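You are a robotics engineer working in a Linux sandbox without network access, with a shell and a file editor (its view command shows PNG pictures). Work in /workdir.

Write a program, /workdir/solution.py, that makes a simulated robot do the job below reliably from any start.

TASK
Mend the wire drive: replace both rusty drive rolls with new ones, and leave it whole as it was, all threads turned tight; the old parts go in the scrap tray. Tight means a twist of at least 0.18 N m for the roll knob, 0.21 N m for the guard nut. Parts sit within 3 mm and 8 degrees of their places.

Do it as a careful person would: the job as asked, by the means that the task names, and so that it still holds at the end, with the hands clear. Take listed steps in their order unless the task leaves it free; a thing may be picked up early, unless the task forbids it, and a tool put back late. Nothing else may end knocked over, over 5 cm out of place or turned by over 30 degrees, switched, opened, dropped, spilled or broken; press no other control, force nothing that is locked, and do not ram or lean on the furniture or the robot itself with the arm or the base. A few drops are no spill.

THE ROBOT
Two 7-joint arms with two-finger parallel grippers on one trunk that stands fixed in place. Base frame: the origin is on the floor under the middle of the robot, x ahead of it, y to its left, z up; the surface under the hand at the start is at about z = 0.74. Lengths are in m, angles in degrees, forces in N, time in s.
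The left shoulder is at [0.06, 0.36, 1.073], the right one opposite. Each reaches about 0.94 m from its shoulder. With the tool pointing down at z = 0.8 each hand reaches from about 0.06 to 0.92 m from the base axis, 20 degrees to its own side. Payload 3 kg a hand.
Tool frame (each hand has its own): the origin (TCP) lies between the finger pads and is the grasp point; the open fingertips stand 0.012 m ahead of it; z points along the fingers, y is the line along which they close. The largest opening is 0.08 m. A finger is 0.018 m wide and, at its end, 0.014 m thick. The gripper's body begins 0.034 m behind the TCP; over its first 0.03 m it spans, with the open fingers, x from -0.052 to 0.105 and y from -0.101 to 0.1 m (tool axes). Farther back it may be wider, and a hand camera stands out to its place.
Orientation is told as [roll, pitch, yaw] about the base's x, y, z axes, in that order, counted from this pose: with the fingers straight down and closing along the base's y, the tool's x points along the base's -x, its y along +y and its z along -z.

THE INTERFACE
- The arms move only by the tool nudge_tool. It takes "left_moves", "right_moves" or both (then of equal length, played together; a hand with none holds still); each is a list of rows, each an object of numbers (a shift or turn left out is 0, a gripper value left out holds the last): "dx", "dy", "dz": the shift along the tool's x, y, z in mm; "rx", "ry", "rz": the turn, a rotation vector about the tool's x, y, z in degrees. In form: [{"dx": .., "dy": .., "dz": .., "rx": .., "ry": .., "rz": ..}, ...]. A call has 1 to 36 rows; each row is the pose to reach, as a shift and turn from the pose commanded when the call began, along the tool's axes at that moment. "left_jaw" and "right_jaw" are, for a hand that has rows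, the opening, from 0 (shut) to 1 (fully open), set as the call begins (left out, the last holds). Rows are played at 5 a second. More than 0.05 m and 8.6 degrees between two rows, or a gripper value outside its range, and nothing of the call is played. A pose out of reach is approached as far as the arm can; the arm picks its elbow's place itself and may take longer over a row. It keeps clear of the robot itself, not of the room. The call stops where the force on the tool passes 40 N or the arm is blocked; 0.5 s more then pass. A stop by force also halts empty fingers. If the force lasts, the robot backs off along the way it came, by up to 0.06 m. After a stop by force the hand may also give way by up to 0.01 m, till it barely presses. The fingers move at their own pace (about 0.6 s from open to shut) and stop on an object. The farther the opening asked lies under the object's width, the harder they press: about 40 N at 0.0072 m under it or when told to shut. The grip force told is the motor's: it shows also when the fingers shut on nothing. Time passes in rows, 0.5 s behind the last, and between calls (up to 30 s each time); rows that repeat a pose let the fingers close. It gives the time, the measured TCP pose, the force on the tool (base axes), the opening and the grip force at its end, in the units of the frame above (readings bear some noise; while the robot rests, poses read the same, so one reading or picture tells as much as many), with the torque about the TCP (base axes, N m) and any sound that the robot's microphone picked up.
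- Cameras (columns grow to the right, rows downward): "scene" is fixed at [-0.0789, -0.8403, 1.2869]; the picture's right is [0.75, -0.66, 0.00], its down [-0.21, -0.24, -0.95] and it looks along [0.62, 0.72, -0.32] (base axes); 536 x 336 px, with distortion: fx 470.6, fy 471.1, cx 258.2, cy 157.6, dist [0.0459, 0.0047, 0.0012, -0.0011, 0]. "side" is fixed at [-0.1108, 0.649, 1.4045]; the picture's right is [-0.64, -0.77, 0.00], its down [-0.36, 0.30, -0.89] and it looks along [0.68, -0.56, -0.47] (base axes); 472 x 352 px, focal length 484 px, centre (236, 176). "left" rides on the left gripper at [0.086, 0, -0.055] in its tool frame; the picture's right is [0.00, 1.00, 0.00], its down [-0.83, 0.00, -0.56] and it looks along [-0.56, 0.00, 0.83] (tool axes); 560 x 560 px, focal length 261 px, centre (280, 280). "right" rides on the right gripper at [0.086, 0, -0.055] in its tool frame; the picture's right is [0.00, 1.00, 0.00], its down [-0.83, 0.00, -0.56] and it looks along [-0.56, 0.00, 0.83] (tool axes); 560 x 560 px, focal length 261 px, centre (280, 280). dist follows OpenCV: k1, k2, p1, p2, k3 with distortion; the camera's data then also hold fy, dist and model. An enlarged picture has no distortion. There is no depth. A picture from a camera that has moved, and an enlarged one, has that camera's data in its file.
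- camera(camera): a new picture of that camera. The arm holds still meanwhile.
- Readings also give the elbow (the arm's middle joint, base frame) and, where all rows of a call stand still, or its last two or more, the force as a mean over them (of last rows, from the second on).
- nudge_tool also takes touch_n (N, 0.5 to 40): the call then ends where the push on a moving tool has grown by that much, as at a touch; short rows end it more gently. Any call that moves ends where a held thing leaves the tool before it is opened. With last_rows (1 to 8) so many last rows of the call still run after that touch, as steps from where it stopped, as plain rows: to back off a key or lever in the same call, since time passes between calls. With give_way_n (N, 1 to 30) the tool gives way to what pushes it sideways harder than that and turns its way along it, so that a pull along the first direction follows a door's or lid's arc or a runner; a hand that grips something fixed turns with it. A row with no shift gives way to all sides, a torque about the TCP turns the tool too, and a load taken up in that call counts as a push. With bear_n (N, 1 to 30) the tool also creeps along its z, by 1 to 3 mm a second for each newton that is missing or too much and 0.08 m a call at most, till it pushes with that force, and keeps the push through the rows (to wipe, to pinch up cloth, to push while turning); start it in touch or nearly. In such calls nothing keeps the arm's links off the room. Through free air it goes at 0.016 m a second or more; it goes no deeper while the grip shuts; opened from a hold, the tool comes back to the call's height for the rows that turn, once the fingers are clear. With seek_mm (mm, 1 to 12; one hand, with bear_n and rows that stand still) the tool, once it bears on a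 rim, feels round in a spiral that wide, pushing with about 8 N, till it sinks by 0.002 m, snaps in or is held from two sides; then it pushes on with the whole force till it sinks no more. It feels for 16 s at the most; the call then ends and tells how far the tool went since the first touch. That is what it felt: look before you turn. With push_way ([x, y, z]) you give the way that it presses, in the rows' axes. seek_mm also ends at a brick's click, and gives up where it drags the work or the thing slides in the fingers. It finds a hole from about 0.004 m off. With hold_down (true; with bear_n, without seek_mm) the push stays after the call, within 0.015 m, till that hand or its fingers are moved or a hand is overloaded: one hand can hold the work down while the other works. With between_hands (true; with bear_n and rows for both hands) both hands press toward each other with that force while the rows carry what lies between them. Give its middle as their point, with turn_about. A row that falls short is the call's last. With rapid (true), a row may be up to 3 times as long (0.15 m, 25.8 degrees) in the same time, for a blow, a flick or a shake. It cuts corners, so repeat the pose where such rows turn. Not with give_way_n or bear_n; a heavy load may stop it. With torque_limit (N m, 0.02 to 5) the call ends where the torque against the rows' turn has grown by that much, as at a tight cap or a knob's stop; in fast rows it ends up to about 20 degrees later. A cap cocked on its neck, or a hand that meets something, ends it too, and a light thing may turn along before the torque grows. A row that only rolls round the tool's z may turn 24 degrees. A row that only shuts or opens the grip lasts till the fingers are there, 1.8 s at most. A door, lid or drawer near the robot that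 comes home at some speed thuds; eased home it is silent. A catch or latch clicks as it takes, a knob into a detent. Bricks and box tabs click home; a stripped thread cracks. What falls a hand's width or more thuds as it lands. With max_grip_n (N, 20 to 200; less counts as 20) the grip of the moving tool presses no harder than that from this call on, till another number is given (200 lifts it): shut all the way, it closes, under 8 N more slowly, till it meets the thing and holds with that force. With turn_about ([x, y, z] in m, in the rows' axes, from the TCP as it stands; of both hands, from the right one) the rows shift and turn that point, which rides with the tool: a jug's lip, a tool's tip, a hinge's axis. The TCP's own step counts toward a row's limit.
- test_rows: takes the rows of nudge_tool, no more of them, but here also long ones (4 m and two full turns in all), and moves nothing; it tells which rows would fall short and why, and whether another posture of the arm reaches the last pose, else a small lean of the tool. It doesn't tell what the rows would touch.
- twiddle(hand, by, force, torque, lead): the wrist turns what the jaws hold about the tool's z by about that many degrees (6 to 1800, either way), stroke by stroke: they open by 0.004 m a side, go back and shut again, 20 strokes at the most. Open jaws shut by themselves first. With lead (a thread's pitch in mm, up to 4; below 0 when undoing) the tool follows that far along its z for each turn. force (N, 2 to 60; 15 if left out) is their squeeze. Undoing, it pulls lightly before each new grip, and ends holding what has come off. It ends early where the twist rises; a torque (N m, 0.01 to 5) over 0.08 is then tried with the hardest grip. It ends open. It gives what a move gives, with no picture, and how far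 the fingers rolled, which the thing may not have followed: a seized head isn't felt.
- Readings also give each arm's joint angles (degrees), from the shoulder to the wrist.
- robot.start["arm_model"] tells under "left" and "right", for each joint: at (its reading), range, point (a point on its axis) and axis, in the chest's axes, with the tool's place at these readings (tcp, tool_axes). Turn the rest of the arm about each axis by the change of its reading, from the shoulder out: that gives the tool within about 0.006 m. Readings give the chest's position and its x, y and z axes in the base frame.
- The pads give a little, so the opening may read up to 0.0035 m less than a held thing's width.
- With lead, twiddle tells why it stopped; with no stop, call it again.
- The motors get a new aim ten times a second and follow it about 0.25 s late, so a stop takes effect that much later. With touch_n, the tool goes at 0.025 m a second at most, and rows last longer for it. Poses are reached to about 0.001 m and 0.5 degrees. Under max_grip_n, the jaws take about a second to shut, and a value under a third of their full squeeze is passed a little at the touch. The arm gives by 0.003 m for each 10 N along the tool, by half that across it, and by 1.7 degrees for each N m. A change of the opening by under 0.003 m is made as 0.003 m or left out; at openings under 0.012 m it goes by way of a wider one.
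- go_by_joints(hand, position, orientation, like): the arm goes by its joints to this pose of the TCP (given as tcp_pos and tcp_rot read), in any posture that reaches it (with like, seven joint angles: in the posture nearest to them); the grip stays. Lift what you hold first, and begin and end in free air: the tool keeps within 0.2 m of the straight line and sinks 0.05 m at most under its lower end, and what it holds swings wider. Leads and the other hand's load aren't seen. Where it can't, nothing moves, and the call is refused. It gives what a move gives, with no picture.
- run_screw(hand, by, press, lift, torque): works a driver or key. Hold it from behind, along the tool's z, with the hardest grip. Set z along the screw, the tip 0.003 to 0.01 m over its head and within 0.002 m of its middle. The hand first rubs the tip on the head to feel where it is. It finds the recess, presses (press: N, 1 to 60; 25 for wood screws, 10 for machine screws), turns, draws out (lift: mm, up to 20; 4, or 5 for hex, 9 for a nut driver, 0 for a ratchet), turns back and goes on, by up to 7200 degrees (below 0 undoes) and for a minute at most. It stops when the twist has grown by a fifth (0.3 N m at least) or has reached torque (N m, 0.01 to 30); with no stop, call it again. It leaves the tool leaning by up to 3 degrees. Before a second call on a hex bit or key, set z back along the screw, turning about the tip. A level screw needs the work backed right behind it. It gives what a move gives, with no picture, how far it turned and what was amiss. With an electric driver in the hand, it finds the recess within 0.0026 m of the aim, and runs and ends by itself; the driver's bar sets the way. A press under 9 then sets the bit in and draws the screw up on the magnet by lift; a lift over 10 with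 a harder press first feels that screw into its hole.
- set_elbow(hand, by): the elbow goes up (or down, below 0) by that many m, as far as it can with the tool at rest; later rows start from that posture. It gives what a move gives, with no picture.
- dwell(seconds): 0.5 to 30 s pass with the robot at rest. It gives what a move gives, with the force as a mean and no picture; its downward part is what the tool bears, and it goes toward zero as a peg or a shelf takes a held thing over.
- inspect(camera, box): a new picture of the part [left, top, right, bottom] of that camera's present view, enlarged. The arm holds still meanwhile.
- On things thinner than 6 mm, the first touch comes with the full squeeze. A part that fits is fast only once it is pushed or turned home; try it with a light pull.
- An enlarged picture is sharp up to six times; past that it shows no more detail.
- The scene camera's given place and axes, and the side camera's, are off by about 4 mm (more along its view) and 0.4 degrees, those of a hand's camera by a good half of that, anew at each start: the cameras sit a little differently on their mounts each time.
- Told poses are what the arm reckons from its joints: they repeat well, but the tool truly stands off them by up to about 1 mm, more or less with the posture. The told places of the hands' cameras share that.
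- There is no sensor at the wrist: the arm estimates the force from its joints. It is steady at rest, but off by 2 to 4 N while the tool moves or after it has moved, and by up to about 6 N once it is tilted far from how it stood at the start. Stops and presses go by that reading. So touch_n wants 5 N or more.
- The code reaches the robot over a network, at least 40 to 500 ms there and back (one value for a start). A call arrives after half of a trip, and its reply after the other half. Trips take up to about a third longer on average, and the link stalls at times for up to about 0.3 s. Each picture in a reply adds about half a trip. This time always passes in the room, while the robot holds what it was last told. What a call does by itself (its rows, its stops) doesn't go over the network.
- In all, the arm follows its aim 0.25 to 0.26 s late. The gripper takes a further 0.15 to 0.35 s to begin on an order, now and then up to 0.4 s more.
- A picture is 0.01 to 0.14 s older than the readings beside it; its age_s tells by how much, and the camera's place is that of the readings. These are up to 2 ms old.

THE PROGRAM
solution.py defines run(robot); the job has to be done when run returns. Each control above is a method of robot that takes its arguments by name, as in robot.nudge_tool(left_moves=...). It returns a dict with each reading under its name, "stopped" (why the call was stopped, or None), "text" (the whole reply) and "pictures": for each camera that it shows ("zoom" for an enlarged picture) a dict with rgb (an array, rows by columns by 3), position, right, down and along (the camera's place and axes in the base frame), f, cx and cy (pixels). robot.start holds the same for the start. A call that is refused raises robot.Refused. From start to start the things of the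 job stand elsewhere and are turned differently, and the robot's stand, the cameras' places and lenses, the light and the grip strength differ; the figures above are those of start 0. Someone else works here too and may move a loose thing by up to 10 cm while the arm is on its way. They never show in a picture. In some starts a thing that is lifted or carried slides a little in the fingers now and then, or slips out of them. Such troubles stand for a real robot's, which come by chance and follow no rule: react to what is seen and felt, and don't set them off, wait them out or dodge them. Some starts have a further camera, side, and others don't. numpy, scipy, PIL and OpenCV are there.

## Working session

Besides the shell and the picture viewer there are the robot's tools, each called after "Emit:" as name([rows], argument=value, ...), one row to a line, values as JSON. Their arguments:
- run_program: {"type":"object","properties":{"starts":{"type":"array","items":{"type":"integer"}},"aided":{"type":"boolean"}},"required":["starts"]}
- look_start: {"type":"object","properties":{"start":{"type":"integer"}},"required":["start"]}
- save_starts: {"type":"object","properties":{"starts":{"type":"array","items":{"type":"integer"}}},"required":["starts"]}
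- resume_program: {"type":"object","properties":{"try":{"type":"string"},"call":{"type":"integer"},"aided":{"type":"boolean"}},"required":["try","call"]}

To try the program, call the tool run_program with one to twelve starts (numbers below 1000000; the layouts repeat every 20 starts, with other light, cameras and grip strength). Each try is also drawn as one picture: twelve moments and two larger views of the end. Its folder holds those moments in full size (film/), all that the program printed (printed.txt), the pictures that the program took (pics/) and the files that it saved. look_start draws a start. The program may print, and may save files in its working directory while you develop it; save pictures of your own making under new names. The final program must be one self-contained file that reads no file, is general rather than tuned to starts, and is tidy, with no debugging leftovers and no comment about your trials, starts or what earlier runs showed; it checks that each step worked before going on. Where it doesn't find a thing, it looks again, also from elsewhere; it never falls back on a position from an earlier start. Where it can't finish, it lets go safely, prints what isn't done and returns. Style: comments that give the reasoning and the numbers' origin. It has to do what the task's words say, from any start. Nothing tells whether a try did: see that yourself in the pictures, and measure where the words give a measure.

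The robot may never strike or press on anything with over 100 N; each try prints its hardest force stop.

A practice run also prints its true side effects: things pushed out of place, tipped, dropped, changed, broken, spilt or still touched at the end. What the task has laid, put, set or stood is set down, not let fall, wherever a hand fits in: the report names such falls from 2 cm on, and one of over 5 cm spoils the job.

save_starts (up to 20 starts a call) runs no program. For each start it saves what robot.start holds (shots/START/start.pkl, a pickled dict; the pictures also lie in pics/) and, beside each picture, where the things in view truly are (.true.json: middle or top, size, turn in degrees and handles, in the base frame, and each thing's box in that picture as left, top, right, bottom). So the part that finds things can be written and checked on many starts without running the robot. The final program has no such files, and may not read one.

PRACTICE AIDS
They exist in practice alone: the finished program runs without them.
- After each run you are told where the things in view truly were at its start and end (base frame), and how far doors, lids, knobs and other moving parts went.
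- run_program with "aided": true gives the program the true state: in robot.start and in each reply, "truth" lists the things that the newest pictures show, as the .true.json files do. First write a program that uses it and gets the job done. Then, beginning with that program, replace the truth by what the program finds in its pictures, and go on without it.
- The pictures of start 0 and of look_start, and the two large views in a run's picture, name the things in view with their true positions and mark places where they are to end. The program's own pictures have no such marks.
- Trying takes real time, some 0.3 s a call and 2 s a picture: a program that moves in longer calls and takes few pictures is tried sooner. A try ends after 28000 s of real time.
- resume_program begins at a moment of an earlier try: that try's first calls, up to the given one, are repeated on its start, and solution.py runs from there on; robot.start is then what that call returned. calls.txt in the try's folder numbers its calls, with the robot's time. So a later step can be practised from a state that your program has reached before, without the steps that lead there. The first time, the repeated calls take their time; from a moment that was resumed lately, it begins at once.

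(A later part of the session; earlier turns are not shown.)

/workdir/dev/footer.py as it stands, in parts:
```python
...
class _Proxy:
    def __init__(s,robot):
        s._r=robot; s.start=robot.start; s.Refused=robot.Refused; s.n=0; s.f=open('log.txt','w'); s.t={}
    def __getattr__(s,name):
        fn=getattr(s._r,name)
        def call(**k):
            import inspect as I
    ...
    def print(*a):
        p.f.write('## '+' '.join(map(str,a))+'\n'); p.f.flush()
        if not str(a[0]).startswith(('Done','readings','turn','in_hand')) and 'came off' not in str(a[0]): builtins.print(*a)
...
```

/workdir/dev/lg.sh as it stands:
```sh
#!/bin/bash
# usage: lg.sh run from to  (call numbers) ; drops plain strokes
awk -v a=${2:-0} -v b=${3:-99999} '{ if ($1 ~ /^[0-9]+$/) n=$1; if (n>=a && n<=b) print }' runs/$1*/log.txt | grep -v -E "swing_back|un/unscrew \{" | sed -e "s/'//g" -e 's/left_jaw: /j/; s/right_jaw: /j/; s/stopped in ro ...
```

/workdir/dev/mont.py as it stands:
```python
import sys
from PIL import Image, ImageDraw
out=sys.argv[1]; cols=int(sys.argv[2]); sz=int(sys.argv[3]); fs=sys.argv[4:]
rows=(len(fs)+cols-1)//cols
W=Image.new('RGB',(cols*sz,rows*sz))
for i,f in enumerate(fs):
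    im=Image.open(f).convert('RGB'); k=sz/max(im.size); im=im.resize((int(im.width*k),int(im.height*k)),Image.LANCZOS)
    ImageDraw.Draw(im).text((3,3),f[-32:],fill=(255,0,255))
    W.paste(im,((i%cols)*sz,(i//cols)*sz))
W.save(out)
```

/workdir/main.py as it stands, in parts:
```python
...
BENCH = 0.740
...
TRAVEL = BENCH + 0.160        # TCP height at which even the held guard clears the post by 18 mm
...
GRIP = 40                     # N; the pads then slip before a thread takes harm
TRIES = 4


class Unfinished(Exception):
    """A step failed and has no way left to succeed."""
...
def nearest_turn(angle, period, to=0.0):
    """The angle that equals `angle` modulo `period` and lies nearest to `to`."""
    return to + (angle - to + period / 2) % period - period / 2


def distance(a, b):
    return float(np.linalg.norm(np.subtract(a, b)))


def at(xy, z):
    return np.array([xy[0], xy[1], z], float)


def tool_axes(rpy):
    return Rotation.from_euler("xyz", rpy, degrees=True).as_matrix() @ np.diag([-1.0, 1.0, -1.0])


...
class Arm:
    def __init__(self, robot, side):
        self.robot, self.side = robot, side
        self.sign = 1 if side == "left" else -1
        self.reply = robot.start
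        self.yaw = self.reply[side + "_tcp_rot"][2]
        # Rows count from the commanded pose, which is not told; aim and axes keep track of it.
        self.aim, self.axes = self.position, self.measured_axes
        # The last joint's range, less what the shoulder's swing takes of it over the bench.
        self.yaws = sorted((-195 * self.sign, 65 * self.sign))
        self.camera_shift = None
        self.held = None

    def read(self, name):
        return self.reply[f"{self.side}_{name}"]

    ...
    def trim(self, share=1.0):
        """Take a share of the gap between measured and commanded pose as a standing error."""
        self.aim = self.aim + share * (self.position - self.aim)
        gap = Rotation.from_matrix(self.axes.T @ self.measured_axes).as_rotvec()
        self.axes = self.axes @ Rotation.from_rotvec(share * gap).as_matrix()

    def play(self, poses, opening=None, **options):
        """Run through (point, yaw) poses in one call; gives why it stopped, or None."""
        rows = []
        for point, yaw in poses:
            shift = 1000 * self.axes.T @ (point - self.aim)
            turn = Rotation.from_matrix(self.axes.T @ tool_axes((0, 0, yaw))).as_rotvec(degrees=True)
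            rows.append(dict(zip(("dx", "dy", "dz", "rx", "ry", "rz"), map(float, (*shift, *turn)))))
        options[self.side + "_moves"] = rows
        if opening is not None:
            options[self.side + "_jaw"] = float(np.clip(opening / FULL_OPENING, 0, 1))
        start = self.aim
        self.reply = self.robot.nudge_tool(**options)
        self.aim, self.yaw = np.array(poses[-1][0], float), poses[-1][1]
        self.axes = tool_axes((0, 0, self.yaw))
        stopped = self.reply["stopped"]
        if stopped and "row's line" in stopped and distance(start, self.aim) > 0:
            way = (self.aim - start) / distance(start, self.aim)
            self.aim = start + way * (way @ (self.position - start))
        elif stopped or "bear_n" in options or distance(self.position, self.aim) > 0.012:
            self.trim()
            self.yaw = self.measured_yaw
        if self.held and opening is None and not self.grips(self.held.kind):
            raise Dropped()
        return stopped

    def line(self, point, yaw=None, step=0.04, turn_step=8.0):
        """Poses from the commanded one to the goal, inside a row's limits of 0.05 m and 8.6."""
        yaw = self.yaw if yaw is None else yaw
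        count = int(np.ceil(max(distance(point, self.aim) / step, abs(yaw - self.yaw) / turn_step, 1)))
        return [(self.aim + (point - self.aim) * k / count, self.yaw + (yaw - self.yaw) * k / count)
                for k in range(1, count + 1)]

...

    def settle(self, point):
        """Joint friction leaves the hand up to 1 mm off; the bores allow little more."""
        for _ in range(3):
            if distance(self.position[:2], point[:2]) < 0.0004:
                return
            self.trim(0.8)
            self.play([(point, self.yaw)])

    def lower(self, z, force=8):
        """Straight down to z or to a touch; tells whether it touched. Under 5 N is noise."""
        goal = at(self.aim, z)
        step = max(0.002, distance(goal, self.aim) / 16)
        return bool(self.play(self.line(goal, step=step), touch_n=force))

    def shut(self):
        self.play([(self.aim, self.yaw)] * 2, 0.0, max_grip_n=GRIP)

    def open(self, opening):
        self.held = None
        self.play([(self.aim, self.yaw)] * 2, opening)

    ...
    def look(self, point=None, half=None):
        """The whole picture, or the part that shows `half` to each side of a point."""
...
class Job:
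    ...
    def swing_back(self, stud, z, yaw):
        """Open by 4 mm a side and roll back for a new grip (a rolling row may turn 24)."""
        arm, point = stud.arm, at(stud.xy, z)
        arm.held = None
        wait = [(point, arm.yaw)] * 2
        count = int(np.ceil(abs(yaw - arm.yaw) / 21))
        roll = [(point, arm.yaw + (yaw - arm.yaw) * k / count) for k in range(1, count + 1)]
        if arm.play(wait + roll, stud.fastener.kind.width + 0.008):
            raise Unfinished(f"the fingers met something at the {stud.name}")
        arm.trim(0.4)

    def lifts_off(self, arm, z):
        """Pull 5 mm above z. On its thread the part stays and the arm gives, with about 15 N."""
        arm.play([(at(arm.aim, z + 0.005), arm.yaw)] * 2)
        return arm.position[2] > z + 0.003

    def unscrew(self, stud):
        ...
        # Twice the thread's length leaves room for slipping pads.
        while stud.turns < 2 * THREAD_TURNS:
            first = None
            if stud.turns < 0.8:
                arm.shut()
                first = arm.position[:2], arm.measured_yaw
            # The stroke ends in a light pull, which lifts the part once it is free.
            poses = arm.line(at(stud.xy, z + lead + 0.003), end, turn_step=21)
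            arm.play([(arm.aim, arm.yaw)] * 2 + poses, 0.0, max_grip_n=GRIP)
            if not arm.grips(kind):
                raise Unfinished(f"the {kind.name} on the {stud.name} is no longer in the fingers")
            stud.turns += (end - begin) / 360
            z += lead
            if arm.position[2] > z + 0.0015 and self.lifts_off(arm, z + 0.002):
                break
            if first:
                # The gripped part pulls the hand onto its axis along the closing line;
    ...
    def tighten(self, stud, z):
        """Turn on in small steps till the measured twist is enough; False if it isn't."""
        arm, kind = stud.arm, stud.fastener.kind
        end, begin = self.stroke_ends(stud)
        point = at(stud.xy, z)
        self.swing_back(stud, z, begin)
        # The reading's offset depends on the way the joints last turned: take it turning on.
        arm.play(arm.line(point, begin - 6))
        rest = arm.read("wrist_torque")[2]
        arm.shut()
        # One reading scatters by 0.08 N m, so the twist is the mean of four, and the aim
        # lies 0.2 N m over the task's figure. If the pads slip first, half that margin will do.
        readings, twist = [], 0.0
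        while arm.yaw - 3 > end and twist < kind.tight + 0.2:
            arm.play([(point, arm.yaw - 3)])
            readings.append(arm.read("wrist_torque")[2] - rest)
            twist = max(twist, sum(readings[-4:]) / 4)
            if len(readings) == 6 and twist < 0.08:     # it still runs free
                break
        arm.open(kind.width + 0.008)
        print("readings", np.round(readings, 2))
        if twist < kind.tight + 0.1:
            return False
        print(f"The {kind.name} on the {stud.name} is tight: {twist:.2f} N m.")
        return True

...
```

View /workdir/v/m.png

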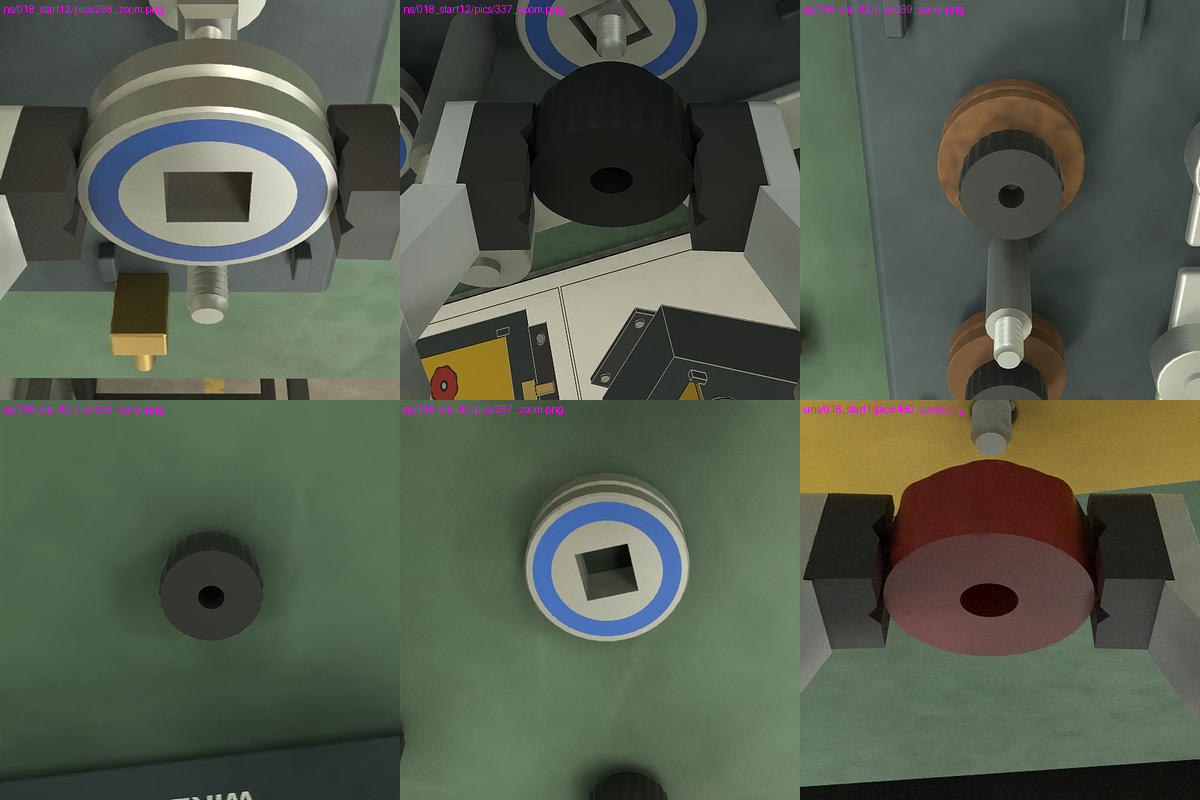

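```bash
cd /workdir && cp main.py dev/main_v1.py && python3 - <<'EOF'
s=open('main.py').read()
def rep(a,b,n=1):
    global s
    assert s.count(a)>=1,a
    if n==1: assert s.count(a)==1,(a,s.count(a))
    s=s.replace(a,b)
rep('''def tool_axes(rpy):
    return Rotation.from_euler("xyz", rpy, degrees=True).as_matrix() @ np.diag([-1.0, 1.0, -1.0])
''','''FINGERS_DOWN = np.diag([-1.0, 1.0, -1.0])


def tool_axes(rpy):
    return Rotation.from_euler("xyz", rpy, degrees=True).as_matrix() @ FINGERS_DOWN


def tool_angles(axes, yaw):
    """Roll, pitch and yaw of the tool's axes, with the yaw counted on from the given one."""
    angles = Rotation.from_matrix(axes @ FINGERS_DOWN).as_euler("xyz", degrees=True)
    return np.array([angles[0], angles[1], nearest_turn(angles[2], 360, yaw)])
''')
rep('''        self.yaw = self.reply[side + "_tcp_rot"][2]
''','''        self.yaw, self.lean = self.reply[side + "_tcp_rot"][2], UPRIGHT
''')
rep('''TRIES = 4
''','''TRIES = 4
UPRIGHT = (0.0, 0.0)          # roll and pitch of a hand that points straight down
''')
rep('''        """Run through (point, yaw) poses in one call; gives why it stopped, or None."""
        rows = []
        for point, yaw in poses:
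            shift = 1000 * self.axes.T @ (point - self.aim)
            turn = Rotation.from_matrix(self.axes.T @ tool_axes((0, 0, yaw))).as_rotvec(degrees=True)
''','''        """Run through (point, angles) poses in one call; gives why it stopped, or None."""
        rows = []
        for point, angles in poses:
            shift = 1000 * self.axes.T @ (point - self.aim)
            turn = Rotation.from_matrix(self.axes.T @ tool_axes(angles)).as_rotvec(degrees=True)
''')
rep('''        self.aim, self.yaw = np.array(poses[-1][0], float), poses[-1][1]
        self.axes = tool_axes((0, 0, self.yaw))
''','''        self.aim, angles = poses[-1]
        self.axes, self.yaw = tool_axes(angles), angles[2]
''')
a=s.index('    def line(self, point'); b=s.index('    def settle(self')
s=s[:a]+'''    def stay(self, count):
        return [(self.aim, (*self.lean, self.yaw))] * count

    def line(self, point, yaw=None, step=0.04, turn_step=8.0):
        """Poses from the commanded one to the goal, inside a row's limits of 0.05 m and 8.6."""
        start = tool_angles(self.axes, self.yaw)
        turn = (*self.lean, self.yaw if yaw is None else yaw) - start
        count = int(np.ceil(max(distance(point, self.aim) / step, np.abs(turn).sum() / turn_step, 1)))
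        return [(self.aim + (point - self.aim) * k / count, start + turn * k / count) for k in range(1, count + 1)]

    def move(self, point, yaw=None, opening=None, step=0.04, lean=None):
        """A straight move through free air; it must arrive."""
        yaw = self.yaw if yaw is None else yaw
        self.lean = self.lean if lean is None else tuple(lean)
        goal = tool_axes((*self.lean, yaw))
        for _ in range(TRIES):
            poses = self.line(point, yaw, step)
            poses.append(poses[-1])     # lets the arm come to rest
            # 20 rows keep a call's turn under 180 degrees, where it would be ambiguous.
            for first in range(0, len(poses), 20):
                if self.play(poses[first:first + 20], opening):
                    break
            if distance(self.position, point) < 0.003 and angle_between(self.measured_axes, goal) < 2:
                self.trim(0.5)
                return
            self.trim()
            self.yaw = self.measured_yaw
        raise Unfinished(f"the {self.side} hand can't get to {np.round(point, 3)}")

    def travel(self, xy, z, yaw=None, opening=None):
        """Up, across and down, over everything on the bench."""
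        if distance(xy, self.aim[:2]) > 0.015 or yaw not in (None, self.yaw):
            if self.aim[2] < TRAVEL - 0.001:
                self.move(at(self.aim, TRAVEL))
            self.move(at(xy, max(z, TRAVEL)), yaw, opening)
            if z >= TRAVEL:
                return
        self.move(at(xy, z), yaw, opening)

'''+s[b:]
rep('''def tool_angles(''','''def angle_between(axes, other):
    return float(np.degrees(Rotation.from_matrix(axes.T @ other).magnitude()))


def tool_angles(''')
rep('self.play([(point, self.yaw)])','self.play(self.line(point))')
rep('[(self.aim, self.yaw)] * 2','self.stay(2)',0)
rep('[(arm.aim, arm.yaw)] * 2','arm.stay(2)',0)
rep('''        wait = [(point, arm.yaw)] * 2
        count = int(np.ceil(abs(yaw - arm.yaw) / 21))
        roll = [(point, arm.yaw + (yaw - arm.yaw) * k / count) for k in range(1, count + 1)]
''','''        wait = [(point, (0, 0, arm.yaw))] * 2
        count = int(np.ceil(abs(yaw - arm.yaw) / 21))
        roll = [(point, (0, 0, angle)) for angle in np.linspace(arm.yaw, yaw, count + 1)[1:]]
''')
rep('arm.play([(at(arm.aim, z + 0.005), arm.yaw)] * 2)','arm.play(arm.line(at(arm.aim, z + 0.005)) * 2)')
rep('arm.play([(point, arm.yaw - 3)])','arm.play(arm.line(point, arm.yaw - 3))')
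open('main.py','w').write(s)
EOF
cat > dev/x_flip.py <<'EOF'

def quarter(arm, centre, yaw, p0, p1, width, h_after, back=0.010):
    z0=tool_axes((0,p0,yaw))[:,2]; tcp=centre-back*z0
    arm.move(at(tcp-0.03*z0,max(arm.aim[2],0.80)),yaw,width+0.016)
    arm.move(at(tcp-0.03*z0,0.80),lean=(0,p0))
    arm.move(tcp-0.02*z0)
    print('appr',arm.play(arm.line(tcp,step=0.002),touch_n=8))
    arm.shut(); print('grip',arm.read('opening'))
    arm.move(at(tcp,0.785),step=0.02)
    arm.move(arm.aim,lean=(0,p1))
    z1=tool_axes((0,p1,yaw))[:,2]
    print('low',arm.lower(BENCH+h_after-back*z1[2]-0.004,6), arm.position)
    c=arm.position+back*z1
    arm.open(width+0.010)
    arm.move(arm.aim-0.03*z1,step=0.01)
    arm.move(at(arm.aim,0.83),lean=UPRIGHT)
    return c
def run(robot):
    arm=Arm(robot,'left')
    c=np.array([.661,-.080,.750])
    arm.travel(c[:2],.83,-90,0.048)
    c=quarter(arm,c,-90,-25,55,0.032,0.016)
    for yaw in (0,-90,-180):
        arm.move(at(c,.81),yaw); arm.look(c,0.03)
    arm.move(at(c,.81),-90)
    c=quarter(arm,c,-90,-28,45,0.032,0.011)
    for yaw in (-90,):
        arm.move(at(c,.81),yaw); arm.look(c,0.03)
EOF
cat main.py dev/x_flip.py dev/footer.py > solution.py
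```

```text
(no output)
```

Emit:
resume_program(try="018_start12", call=451, aided=true)

```text
start 12: the program crashed; ended at 932 s after 8 calls; force stops 2, the hardest at 52 N; side effects: wd knob1 is still touched; picture: runs/021_start12/film.png
truly, at the start (base frame, m): new drive roll middle [0.586, -0.019, 0.747], turned -77.0 degrees; new drive roll middle [0.565, 0.148, 0.747], turned -77.0 degrees; roll guard middle [0.766, -0.005, 0.812], turned -90.0 degrees; guard nut middle [0.766, -0.005, 0.844], turned -90.0 degrees; rusty drive roll middle [0.766, 0.034, 0.803], turned -90.0 degrees; rusty drive roll middle [0.766, -0.044, 0.803], turned -90.0 degrees; scrap tray top [0.746, -0.23, 0.744], turned -90.0 degrees; star knob middle [0.696, -0.363, 0.753], turned -90.0 degrees; stop pin middle [0.688, -0.436, 0.775], turned -90.0 degrees; scrap tray middle [0.746, -0.23, 0.755], turned -90.0 degrees; stop pin middle [0.688, -0.494, 0.775], turned -90.0 degrees; stop pin middle [0.75, -0.436, 0.775], turned -90.0 degrees; star knob middle [0.786, -0.363, 0.753], turned -90.0 degrees
truly, at the end (base frame, m): new drive roll middle [0.767, -0.044, 0.803], turned -90.0 degrees; new drive roll middle [0.766, 0.034, 0.803], turned -89.0 degrees; roll guard middle [0.562, -0.159, 0.762], turned -89.0 degrees; roll knob middle [0.766, 0.034, 0.818], turned 2.0 degrees; roll knob middle [0.766, -0.044, 0.818], turned -11.0 degrees; guard nut middle [0.661, -0.08, 0.75], turned -2.0 degrees; rusty drive roll middle [0.721, -0.23, 0.751], turned -151.0 degrees; rusty drive roll middle [0.772, -0.229, 0.751], turned -151.0 degrees; scrap tray top [0.746, -0.23, 0.744], turned -90.0 degrees; scrap tray middle [0.746, -0.23, 0.755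], turned -90.0 degrees; star knob middle [0.696, -0.363, 0.753], turned -90.0 degrees; star knob middle [0.786, -0.363, 0.753], turned -90.0 degrees; wire drive leaflet middle [1.044, -0.046, 0.873], turned -90.0 degrees; stop pin middle [0.688, -0.436, 0.775], turned -90.0 degrees; stop pin middle [0.688, -0.494, 0.775], turned -90.0 degrees; stop pin middle [0.75, -0.436, 0.775], turned -90.0 degrees
real 5
Traceback (most recent call last):
  File "solution.py", line 1280, in run
    try: _run(p)
         ~~~~^^^
  File "solution.py", line 1225, in run
    c=quarter(arm,c,-90,-25,55,0.032,0.016)
  File "solution.py", line 1209, in quarter
    arm.move(tcp-0.02*z0)
    ~~~~~~~~^^^^^^^^^^^^^
  File "solution.py", line 403, in move
    raise Unfinished(f"the {self.side} hand can't get to {np.round(point, 3)}")
<run_path>.Unfinished: the left hand can't get to [ 0.661 -0.067  0.777]
```

```bash
cd /workdir && W=230 dev/lg.sh 021; ls runs/021_start12/pics
```

```text
1 922s L run/travel/move {j0.6} p660.9,-80.3,899.7 r-0.2,0.1,-89.9 F-1,-1,0 Tz0.00 o47.9/0   <new_roll 767,-44,803 y-90 t0> <new_roll 766,34,803 y-89 t0> <roll_guard 562,-159,762 y-89 t0> <roll_knob 766,34,818 y2 t0> <roll_knob 76
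2 924s L run/travel/move {j0.6} p661.1,-80.1,830.9 r-0.1,0.2,-89.9 F-1,1,-1 Tz-0.03 o47.9/0  
3 925s L run/quarter/move {j0.6} p661.4,-63.3,830.5 r-0.1,0.1,-90.0 F-1,-0,1 Tz0.00 o47.9/0  
4 927s L run/quarter/move  p660.7,-62.4,800.0 r0.2,-25.1,-90.2 F1,1,2 Tz-0.05 o47.9/0  
5 928s L run/quarter/move  p664.6,-65.9,791.7 r5.0,-25.0,-90.6 F-10,9,24 Tz0.98 o47.9/0  
6 929s L run/quarter/move  p665.9,-65.9,791.5 r5.9,-24.8,-90.7 F-0,0,2 Tz-0.03 o47.9/0 STOP[row 2: the force on the tool passed its limit at 50 N (the readings are from after the stop); cp is now the measured one] [stops so far: 1
7 930s L run/quarter/move  p664.9,-65.2,794.0 r3.9,-24.9,-90.6 F-4,6,24 Tz0.64 o47.9/0  [stops so far: 1, the hardest at 50 N]
8 931s L run/quarter/move  p666.9,-65.1,793.1 r5.0,-24.7,-90.7 F-1,1,1 Tz0.15 o47.9/0 STOP[row 2: the force on the tool passed its limit at 52 N (the readings are from after the stop); cp is now the measured one] [stops so far: 2,ls: cannot access 'runs/021_start12/pics': No such file or directory
```

```bash
cd /workdir && python3 - <<'EOF'
s=open('dev/x_flip.py').read()
a=s.index('def run')
s=s[:a]+'''def run(robot):
    arm=Arm(robot,'left')
    c=np.array([.661,-.080,.750])
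    arm.travel(c[:2],.83,0,0.048); arm.move(at(c,.78)); arm.lower(.757); arm.shut()
    c=np.array([.52,.12,.750])
    arm.travel(c[:2],.78,-90); arm.lower(.75,6); arm.open(.048); arm.move(at(c,.82))
    c=quarter(arm,c,-90,-25,55,0.032,0.016)
    for yaw in (0,-90,-180):
        arm.move(at(c,.80),yaw); arm.look(c,0.03)
    arm.move(at(c,.81),-90)
    c=quarter(arm,c,-90,-28,45,0.032,0.011)
    for yaw in (-90,):
        arm.move(at(c,.81),yaw); arm.look(c,0.03)
'''
open('dev/x_flip.py','w').write(s)
EOF
cat main.py dev/x_flip.py dev/footer.py > solution.py
```

```text
(no output)
```

Emit:
resume_program(try="018_start12", call=451, aided=true)

```text
start 12: the program crashed; ended at 972 s after 23 calls; force stops 0; side effects: none; picture: runs/022_start12/film.png
truly, at the start (base frame, m): new drive roll middle [0.586, -0.019, 0.747], turned -77.0 degrees; new drive roll middle [0.565, 0.148, 0.747], turned -77.0 degrees; roll guard middle [0.766, -0.005, 0.812], turned -90.0 degrees; guard nut middle [0.766, -0.005, 0.844], turned -90.0 degrees; rusty drive roll middle [0.766, 0.034, 0.803], turned -90.0 degrees; rusty drive roll middle [0.766, -0.044, 0.803], turned -90.0 degrees; scrap tray top [0.746, -0.23, 0.744], turned -90.0 degrees; star knob middle [0.696, -0.363, 0.753], turned -90.0 degrees; stop pin middle [0.688, -0.436, 0.775], turned -90.0 degrees; scrap tray middle [0.746, -0.23, 0.755], turned -90.0 degrees; stop pin middle [0.688, -0.494, 0.775], turned -90.0 degrees; stop pin middle [0.75, -0.436, 0.775], turned -90.0 degrees; star knob middle [0.786, -0.363, 0.753], turned -90.0 degrees
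truly, at the end (base frame, m): new drive roll middle [0.767, -0.044, 0.803], turned -90.0 degrees; new drive roll middle [0.766, 0.034, 0.803], turned -89.0 degrees; roll guard middle [0.571, -0.16, 0.762], turned -90.0 degrees; roll knob middle [0.766, 0.034, 0.818], turned 2.0 degrees; roll knob middle [0.766, -0.044, 0.818], turned -11.0 degrees; guard nut middle [0.522, 0.128, 0.757], turned -180.0 degrees; rusty drive roll middle [0.721, -0.23, 0.751], turned -151.0 degrees; rusty drive roll middle [0.772, -0.229, 0.751], turned -151.0 degrees; scrap tray top [0.746, -0.23, 0.744], turned -90.0 degrees; stop pin middle [0.688, -0.436, 0.775], turned -90.0 degrees; stop pin middle [0.688, -0.494, 0.775], turned -90.0 degrees; star knob middle [0.696, -0.363, 0.753], turned -90.0 degrees; stop pin middle [0.75, -0.436, 0.775], turned -90.0 degrees; stop pin middle [0.75, -0.494, 0.775], turned -90.0 degrees; scrap tray middle [0.746, -0.23, 0.755], turned -90.0 degrees
appr None
grip 0.0325
low True [0.5198 0.1235 0.7617]
real 26
Traceback (most recent call last):
  File "solution.py", line 1282, in run
    try: _run(p)
         ~~~~^^^
  File "solution.py", line 1229, in run
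    arm.move(at(c,.80),yaw); arm.look(c,0.03)
                             ~~~~~~~~^^^^^^^^
  File "solution.py", line 454, in look
    view = {**self.robot.start["pictures"][self.side], **self.lens(self.position, self.measured_axes)}
              ~~~~~~~~~~~~~~~~~~~~~~~~~~~~^^^^^^^^^^^
KeyError: 'left'
```

```bash
cd /workdir && W=200 dev/lg.sh 022 8; python3 dev/mont.py v/m.png 2 400 runs/022_start12/pics/*zoom.png
```

```text
8 939s L run/travel/move  p519.3,119.7,780.0 r0.0,0.0,-89.9 F-1,1,1 Tz0.10 o32.5/41   <guard_nut 519,120,773 y-92 t0>
9 942s L run/run/lower {touch_n: 6} p519.7,120.5,757.2 r0.0,0.0,-89.9 F-2,-0,3 Tz-0.01 o32.5/40 STOP[row 15: touch]  <guard_nut 520,121,750 y-92 t0>
10 944s L run/run/open {j0.6} p519.7,120.5,757.1 r0.0,0.0,-89.9 F-2,-0,3 Tz0.00 o48.4/0  
11 945s L run/run/move  p520.1,120.0,819.4 r0.0,0.0,-89.9 F-2,-0,-0 Tz-0.07 o48.4/0  
12 946s L run/quarter/move {j0.6} p520.6,136.7,820.0 r0.0,0.0,-89.9 F-0,-0,1 Tz-0.09 o48.4/0  
13 948s L run/quarter/move  p520.0,137.9,800.2 r-0.2,-24.9,-89.9 F-1,-1,1 Tz0.27 o48.4/0  
14 950s L run/quarter/move  p519.9,132.4,776.3 r-0.3,-25.0,-89.9 F0,1,1 Tz0.12 o48.4/0  
15 952s L run/run/quarter {touch_n: 8} p520.2,123.8,759.3 r-0.3,-25.0,-89.9 F-2,0,2 Tz0.29 o48.4/0  
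## appr None
16 954s L run/quarter/shut {j0.0} p520.0,123.6,759.4 r0.2,-25.0,-90.1 F1,0,1 Tz0.13 o32.5/40  
## grip 0.0325
17 956s L run/quarter/move  p519.6,123.8,785.1 r0.2,-25.0,-90.1 F0,1,-1 Tz0.03 o32.5/40   <guard_nut 519,121,776 y-92 t0>
18 959s L run/quarter/move  p519.9,123.3,785.5 r0.2,55.1,-89.8 F-3,1,-0 Tz-0.09 o32.2/40   <guard_nut 520,132,781 y-99 t80>
19 963s L run/quarter/lower {touch_n: 6} p519.8,123.5,761.7 r0.1,55.0,-89.8 F-2,1,2 Tz0.19 o32.2/40 STOP[row 14: touch]  <guard_nut 520,132,757 y-99 t80>
## low True [0.5198 0.1235 0.7617]
20 964s L run/quarter/open {j0.525} p519.8,123.6,761.7 r0.1,55.0,-89.8 F-2,1,2 Tz0.18 o42.3/0   <guard_nut 522,128,757 y-180 t90>
21 966s L run/quarter/move  p520.0,99.1,778.7 r0.1,55.0,-89.8 F-3,2,0 Tz-0.23 o42.3/0  
22 968s L run/quarter/move  p520.0,99.2,830.3 r0.0,-0.3,-90.1 F-1,1,-0 Tz0.04 o42.3/0  
23 971s L run/run/move  p520.1,131.5,799.5 r0.3,0.0,-0.2 F-1,-2,1 Tz0.02 o42.3/0  Traceback (most recent call last):
  File "/workdir/dev/mont.py", line 7, in <module>
    im=Image.open(f).convert('RGB'); k=sz/max(im.size); im=im.resize((int(im.width*k),int(im.height*k)),Image.LANCZOS)
       ~~~~~~~~~~^^^
    fp = builtins.open(filename, "rb")
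FileNotFoundError: [Errno 2] No such file or directory: 'runs/022_start12/pics/*zoom.png'
```

View /workdir/v/m.png

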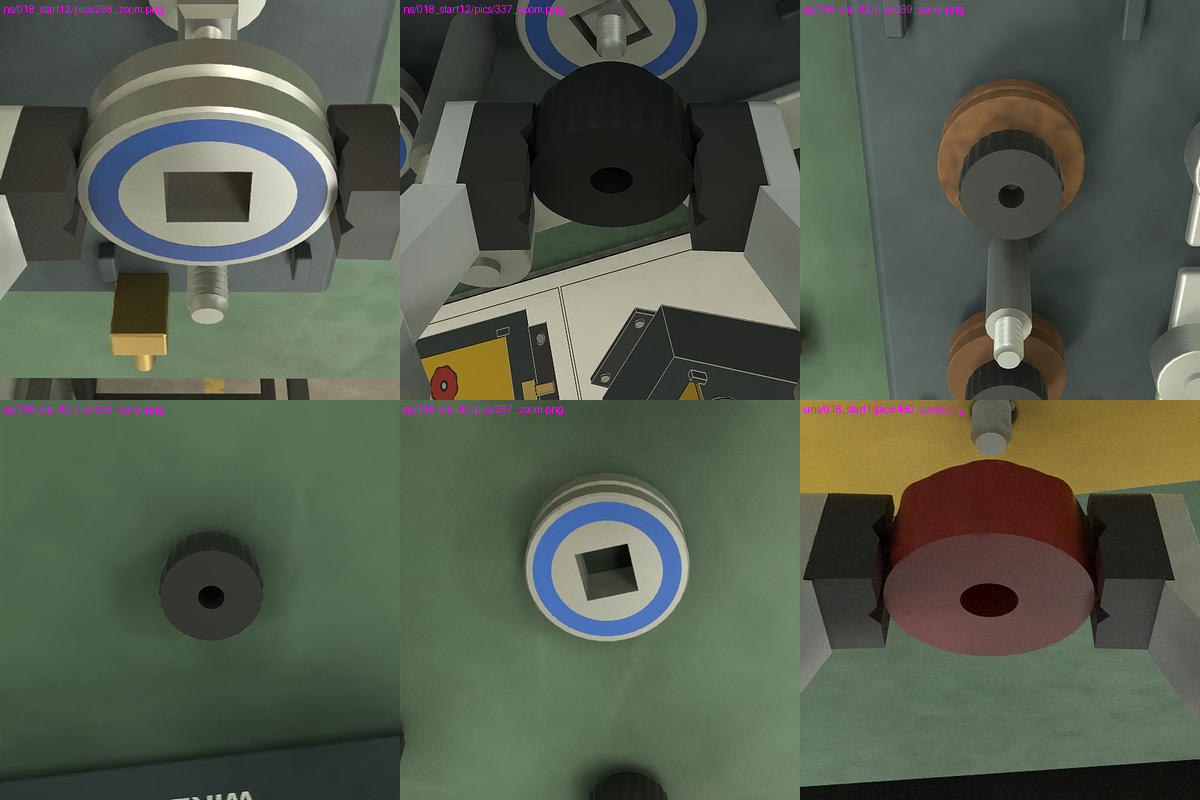

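```bash
cd /workdir && python3 - <<'EOF'
s=open('dev/footer.py').read()
s=s.replace("s.f=open('log.txt','w'); s.t={}\n","""s.f=open('log.txt','w'); s.t={}
        if 'left' not in s.start.get('pictures',{}) or 'right' not in s.start['pictures']:
            s.start=dict(robot.dwell(seconds=0.5)); s.start['pictures']={c:robot.camera(camera=c)['pictures'][c] for c in('left','right')}
""")
open('dev/footer.py','w').write(s)
EOF
cat main.py dev/x_flip.py dev/footer.py > solution.py
```

```text
(no output)
```

Emit:
resume_program(try="018_start12", call=451, aided=true)

```text
start 12: the program ran to its end; ended at 1008 s after 45 calls; force stops 0; side effects: none; picture: runs/023_start12/film.png
truly, at the start (base frame, m): new drive roll middle [0.586, -0.019, 0.747], turned -77.0 degrees; new drive roll middle [0.565, 0.148, 0.747], turned -77.0 degrees; roll guard middle [0.766, -0.005, 0.812], turned -90.0 degrees; guard nut middle [0.766, -0.005, 0.844], turned -90.0 degrees; rusty drive roll middle [0.766, 0.034, 0.803], turned -90.0 degrees; rusty drive roll middle [0.766, -0.044, 0.803], turned -90.0 degrees; scrap tray top [0.746, -0.23, 0.744], turned -90.0 degrees; star knob middle [0.696, -0.363, 0.753], turned -90.0 degrees; stop pin middle [0.688, -0.436, 0.775], turned -90.0 degrees; scrap tray middle [0.746, -0.23, 0.755], turned -90.0 degrees; stop pin middle [0.688, -0.494, 0.775], turned -90.0 degrees; stop pin middle [0.75, -0.436, 0.775], turned -90.0 degrees; star knob middle [0.786, -0.363, 0.753], turned -90.0 degrees
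truly, at the end (base frame, m): new drive roll middle [0.767, -0.044, 0.803], turned -90.0 degrees; new drive roll middle [0.766, 0.034, 0.803], turned -89.0 degrees; roll guard middle [0.571, -0.16, 0.762], turned -90.0 degrees; roll knob middle [0.766, 0.034, 0.818], turned 2.0 degrees; roll knob middle [0.766, -0.044, 0.818], turned -11.0 degrees; guard nut middle [0.52, 0.146, 0.75], turned 91.0 degrees; rusty drive roll middle [0.721, -0.23, 0.751], turned -151.0 degrees; rusty drive roll middle [0.772, -0.229, 0.751], turned -151.0 degrees; scrap tray top [0.746, -0.23, 0.744], turned -90.0 degrees; stop pin middle [0.688, -0.436, 0.775], turned -90.0 degrees; stop pin middle [0.688, -0.494, 0.775], turned -90.0 degrees; star knob middle [0.696, -0.363, 0.753], turned -90.0 degrees; stop pin middle [0.75, -0.436, 0.775], turned -90.0 degrees; stop pin middle [0.75, -0.494, 0.775], turned -90.0 degrees; scrap tray middle [0.746, -0.23, 0.755], turned -90.0 degrees
appr None
grip 0.0325
low True [0.5206 0.1237 0.7624]
appr None
grip 0.0311
low True [0.5212 0.1358 0.7664]
real 43
```

```bash
cd /workdir && W=200 dev/lg.sh 023 28; python3 dev/mont.py v/m.png 2 400 runs/023_start12/pics/*zoom.png
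```

```text
28 L <module>/run/run/look inspect
29 984s L run/run/move  p520.5,132.0,809.6 r0.0,-0.1,-89.7 F-1,-0,0 Tz0.01 o42.3/0  
30 986s L run/quarter/move {j0.6} p520.7,151.0,809.8 r0.1,-0.1,-90.3 F-1,1,-1 Tz-0.01 o48.4/0  
31 988s L run/quarter/move  p519.9,150.6,799.9 r0.2,-27.9,-90.3 F-0,-0,2 Tz0.24 o48.4/0  
32 989s L run/quarter/move  p520.7,145.9,782.6 r0.0,-28.0,-89.8 F2,2,2 Tz0.13 o48.4/0  
33 992s L run/run/quarter {touch_n: 8} p520.9,136.7,765.8 r0.0,-28.0,-89.8 F0,2,2 Tz0.12 o48.4/0  
## appr None
34 994s L run/quarter/shut {j0.0} p521.0,136.8,765.8 r0.0,-28.0,-89.8 F0,2,2 Tz0.12 o31.1/40   <guard_nut 521,127,756 y-179 t90>
## grip 0.0311
35 995s L run/quarter/move  p520.4,136.6,784.9 r0.0,-28.0,-89.7 F0,1,-1 Tz0.15 o31.1/40   <guard_nut 521,127,775 y-179 t90>
36 998s L run/quarter/move  p521.2,136.5,784.9 r-0.4,45.1,-90.6 F-2,2,0 Tz-0.08 o31.1/40   <guard_nut 521,143,773 y102 t163>
37 1001s L run/quarter/lower {touch_n: 6} p521.2,135.8,766.4 r-0.4,45.1,-90.6 F-3,1,2 Tz-0.06 o31.1/40 STOP[row 12: touch]  <guard_nut 521,142,754 y102 t163>
## low True [0.5212 0.1358 0.7664]
38 1002s L run/quarter/open {j0.525} p520.7,136.8,766.4 r-0.4,45.1,-90.1 F-1,0,0 Tz-0.02 o42.0/0   <guard_nut 520,146,750 y91 t180>
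39 1004s L run/quarter/move  p520.8,115.8,787.4 r-0.4,45.1,-90.1 F-2,1,-1 Tz0.06 o42.0/0  
40 1006s L run/quarter/move  p520.8,115.0,830.1 r0.3,0.0,-90.2 F0,1,-0 Tz-0.08 o42.0/0  
41 1007s L run/run/move  p520.9,143.6,809.9 r0.1,0.0,-90.1 F-0,1,-1 Tz0.04 o42.0/0  
42 L <module>/run/run/look inspect
```

View /workdir/v/m.png

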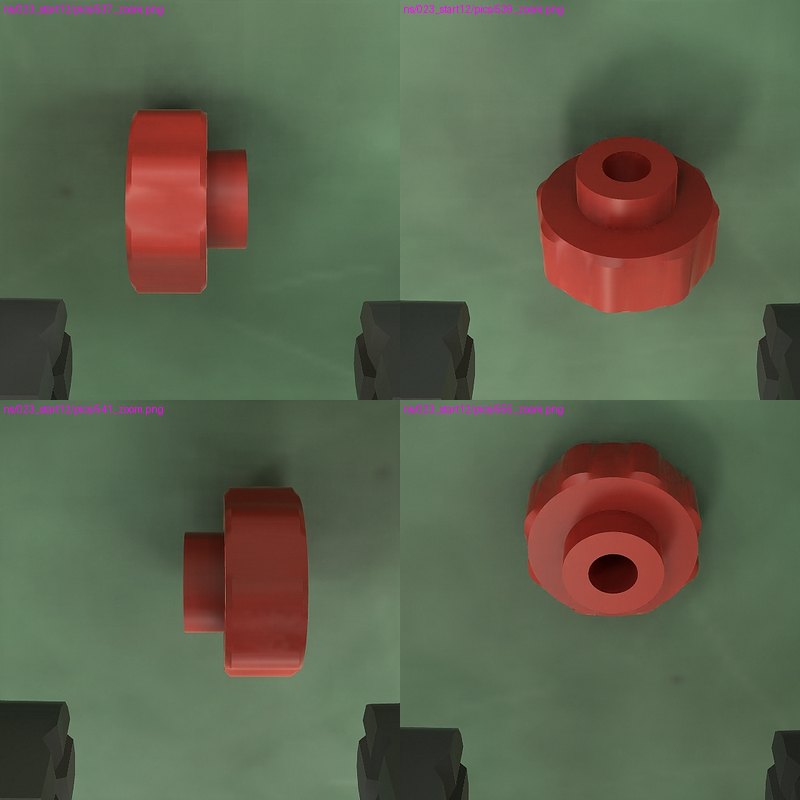

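```bash
cd /workdir && W=260 dev/lg.sh 018_start12 228 241 | cut -c1-220; python3 - <<'EOF'
s=open('dev/x_flip.py').read()
a=s.index('def run')
s=s[:a]+'''def run(robot):
    arm=Arm(robot,'left'); other=Arm(robot,'right')
    other.move(at(other.aim,.95)); other.move(np.array([.45,-.45,1.07]),0)
    arm.move(np.array([.55,.1,1.0]),0,0.08)
    tr=arm.reply['truth']
    for name,w,h,goal in (('roll knob',.026,.016,(.46,.25)),('new drive roll',.04,.014,(.46,0.10))):
        t=[t for t in tr if t['name']==name and t['centre'][2]<.76][0]
        c=np.array(t['centre'])
        arm.travel(c[:2],.86,-90,w+.016); arm.move(at(c,.80)); arm.lower(BENCH+h); arm.shut()
        c=at(goal,BENCH+h/2)
        arm.travel(c[:2],.78,-90); arm.lower(.745,6); arm.open(w+.016); arm.move(at(c,.82))
        c=quarter(arm,c,-90,-25,55,w,w/2)
        for yaw in (0,-90):
            arm.move(at(c,.80),yaw); arm.look(c,0.03)
        arm.move(at(c,.81),-90)
        c=quarter(arm,c,-90,-28,45,w,h/2+.003)
        arm.move(at(c,.81),-90); arm.look(c,0.03)
'''
open('dev/x_flip.py','w').write(s)
EOF
cat main.py dev/x_flip.py dev/footer.py > solution.py
```

```text
228 489s R lift_off/close_on/shut {j0.0} p767.2,-43.5,811.2 r0.1,-0.2,90.6 F0,-1,0 Tz0.12 o39.2/40  
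229 491s R view_tray/travel/move  p767.2,-43.3,900.2 r0.1,-0.2,90.6 F-0,-2,-2 Tz0.05 o39.2/40   <rusty_roll 767,-44,892 y-90 t0>
230 493s R view_tray/travel/move  p746.3,-229.2,930.0 r0.1,-0.1,90.6 F1,-0,-2 Tz0.06 o39.2/40   <rusty_roll 746,-229,922 y-90 t0>
231 R scrap/view_tray/look camera
232 496s R set_down/travel/move  p771.9,-228.5,899.6 r0.1,0.0,30.5 F-0,-0,-2 Tz0.02 o39.2/40   <rusty_roll 771,-228,892 y-150 t0>
233 498s R set_down/travel/move  p773.1,-228.6,807.0 r0.1,0.0,30.0 F-0,-0,-2 Tz0.09 o39.2/40   <rusty_roll 772,-228,799 y-151 t0>
234 502s R scrap/set_down/lower {touch_n: 6} p772.8,-228.9,759.0 r0.1,0.0,30.0 F0,-1,-1 Tz0.07 o39.2/40 STOP[row 16: touch]  <rusty_roll 772,-229,751 y-151 t0>
235 503s R scrap/set_down/open {j0.625} p772.8,-228.9,759.0 r0.1,0.0,30.0 F0,-1,-1 Tz0.07 o50.4/0  
236 504s R scrap/set_down/move  p772.8,-228.7,799.9 r0.1,0.0,29.9 F1,0,-2 Tz0.07 o50.4/0  
237 506s R view_tray/travel/move  p772.4,-227.8,900.2 r0.1,-0.1,30.0 F0,-1,0 Tz0.01 o50.4/0  
238 508s R view_tray/travel/move  p747.3,-228.3,930.2 r-0.1,0.3,90.8 F-1,-0,-2 Tz-0.08 o50.4/0  
239 R scrap/view_tray/look camera
## Done: scrap the right rusty roll
240 511s R sight/travel/move {j0.7} p587.3,-11.0,899.7 r0.0,0.0,90.0 F0,-1,-0 Tz-0.08 o56.3/0  
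241 513s R sight/travel/move {j0.7} p586.8,-11.9,853.4 r0.1,-0.1,90.0 F0,-1,0 Tz0.02 o56.3/0  
```

Emit:
resume_program(try="018_start12", call=242, aided=true)

```text
start 12: the program ran to its end; ended at 681 s after 87 calls; force stops 0; side effects: none; picture: runs/024_start12/film.png
truly, at the start (base frame, m): new drive roll middle [0.586, -0.019, 0.747], turned -77.0 degrees; new drive roll middle [0.565, 0.148, 0.747], turned -77.0 degrees; roll guard middle [0.766, -0.005, 0.812], turned -90.0 degrees; guard nut middle [0.766, -0.005, 0.844], turned -90.0 degrees; rusty drive roll middle [0.766, 0.034, 0.803], turned -90.0 degrees; rusty drive roll middle [0.766, -0.044, 0.803], turned -90.0 degrees; scrap tray top [0.746, -0.23, 0.744], turned -90.0 degrees; star knob middle [0.696, -0.363, 0.753], turned -90.0 degrees; stop pin middle [0.688, -0.436, 0.775], turned -90.0 degrees; scrap tray middle [0.746, -0.23, 0.755], turned -90.0 degrees; stop pin middle [0.688, -0.494, 0.775], turned -90.0 degrees; stop pin middle [0.75, -0.436, 0.775], turned -90.0 degrees; star knob middle [0.786, -0.363, 0.753], turned -90.0 degrees
truly, at the end (base frame, m): new drive roll middle [0.459, 0.127, 0.747], turned 75.0 degrees; new drive roll middle [0.565, 0.148, 0.747], turned -77.0 degrees; roll guard middle [0.57, -0.16, 0.762], turned -90.0 degrees; roll knob middle [0.46, 0.273, 0.748], turned -73.0 degrees; roll knob middle [0.579, 0.069, 0.748], turned -32.0 degrees; guard nut middle [0.661, -0.08, 0.75], turned -2.0 degrees; rusty drive roll middle [0.721, -0.23, 0.751], turned -151.0 degrees; rusty drive roll middle [0.772, -0.229, 0.751], turned -151.0 degrees; scrap tray top [0.746, -0.23, 0.744], turned -90.0 degrees; stop pin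 middle [0.688, -0.436, 0.775], turned -90.0 degrees; stop pin middle [0.688, -0.494, 0.775], turned -90.0 degrees; star knob middle [0.696, -0.363, 0.753], turned -90.0 degrees; stop pin middle [0.75, -0.436, 0.775], turned -90.0 degrees; stop pin middle [0.75, -0.494, 0.775], turned -90.0 degrees
appr None
grip 0.0255
low True [0.4597 0.2544 0.759 ]
appr None
grip 0.0246
low True [0.4602 0.267  0.7626]
appr None
grip 0.0392
low True [0.4599 0.1045 0.7673]
appr None
grip 0.0389
low True [0.4601 0.1172 0.7633]
real 78
```

```bash
cd /workdir && W=200 dev/lg.sh 024 | grep -E "quarter/(open|lower|shut)|##"; python3 dev/mont.py v/m.png 3 400 runs/024_start12/pics/*zoom.png
```

```text
## appr None
19 556s L run/quarter/shut {j0.0} p459.8,254.2,756.7 r0.0,-25.2,-90.1 F1,1,2 Tz-0.03 o25.5/40  
## grip 0.0255
22 564s L run/quarter/lower {touch_n: 6} p459.7,254.4,759.0 r0.0,55.1,-90.0 F-3,0,1 Tz-0.17 o25.5/40 STOP[row 15: touch]  <roll_knob 460,262,754 y14 t80>
## low True [0.4597 0.2544 0.759 ]
23 566s L run/quarter/open {j0.45} p459.7,254.5,759.0 r0.0,55.1,-90.0 F-3,1,1 Tz-0.16 o35.6/0   <roll_knob 455,259,753 y0 t90>
## appr None
35 588s L run/quarter/shut {j0.0} p460.3,267.2,761.9 r0.1,-27.8,-90.2 F0,2,1 Tz0.27 o24.6/40   <roll_knob 460,258,753 y1 t90>
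## grip 0.0246
38 596s L run/quarter/lower {touch_n: 6} p460.2,267.0,762.6 r0.0,44.9,-89.9 F-3,-0,0 Tz0.00 o24.6/40 STOP[row 14: touch]  <roll_knob 460,273,751 y-73 t164>
## low True [0.4602 0.267  0.7626]
39 597s L run/quarter/open {j0.45} p460.2,267.0,762.7 r0.0,44.9,-89.9 F-3,-0,0 Tz0.01 o35.8/0   <roll_knob 460,273,748 y-73 t180>
## appr None
60 636s L run/quarter/shut {j0.0} p459.7,104.6,756.5 r0.0,-24.9,-89.8 F-1,1,3 Tz0.16 o39.2/39   <new_roll 460,100,747 y-78 t0>
## grip 0.0392
63 644s L run/quarter/lower {touch_n: 6} p459.9,104.5,767.3 r0.1,54.8,-89.8 F-3,1,3 Tz-0.11 o39.2/40 STOP[row 11: touch]  <new_roll 460,113,761 y-38 t80>
## low True [0.4599 0.1045 0.7673]
64 645s L run/quarter/open {j0.625} p459.9,104.5,767.3 r0.1,54.8,-89.8 F-4,2,3 Tz-0.12 o50.1/0   <new_roll 461,109,760 y0 t90>
## appr None
76 666s L run/quarter/shut {j0.0} p459.9,117.3,770.5 r0.2,-28.1,-90.0 F-0,1,3 Tz0.10 o38.9/40   <new_roll 460,109,760 y0 t90>
## grip 0.0389
79 674s L run/quarter/lower {touch_n: 6} p460.1,117.2,763.3 r0.1,44.8,-89.9 F-2,0,0 Tz0.14 o38.9/40 STOP[row 13: touch]  <new_roll 460,125,752 y81 t164>
## low True [0.4601 0.1172 0.7633]
80 676s L run/quarter/open {j0.625} p460.1,117.2,763.3 r0.1,44.8,-89.9 F-2,0,1 Tz0.15 o49.8/0   <new_roll 459,127,747 y75 t180>
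```

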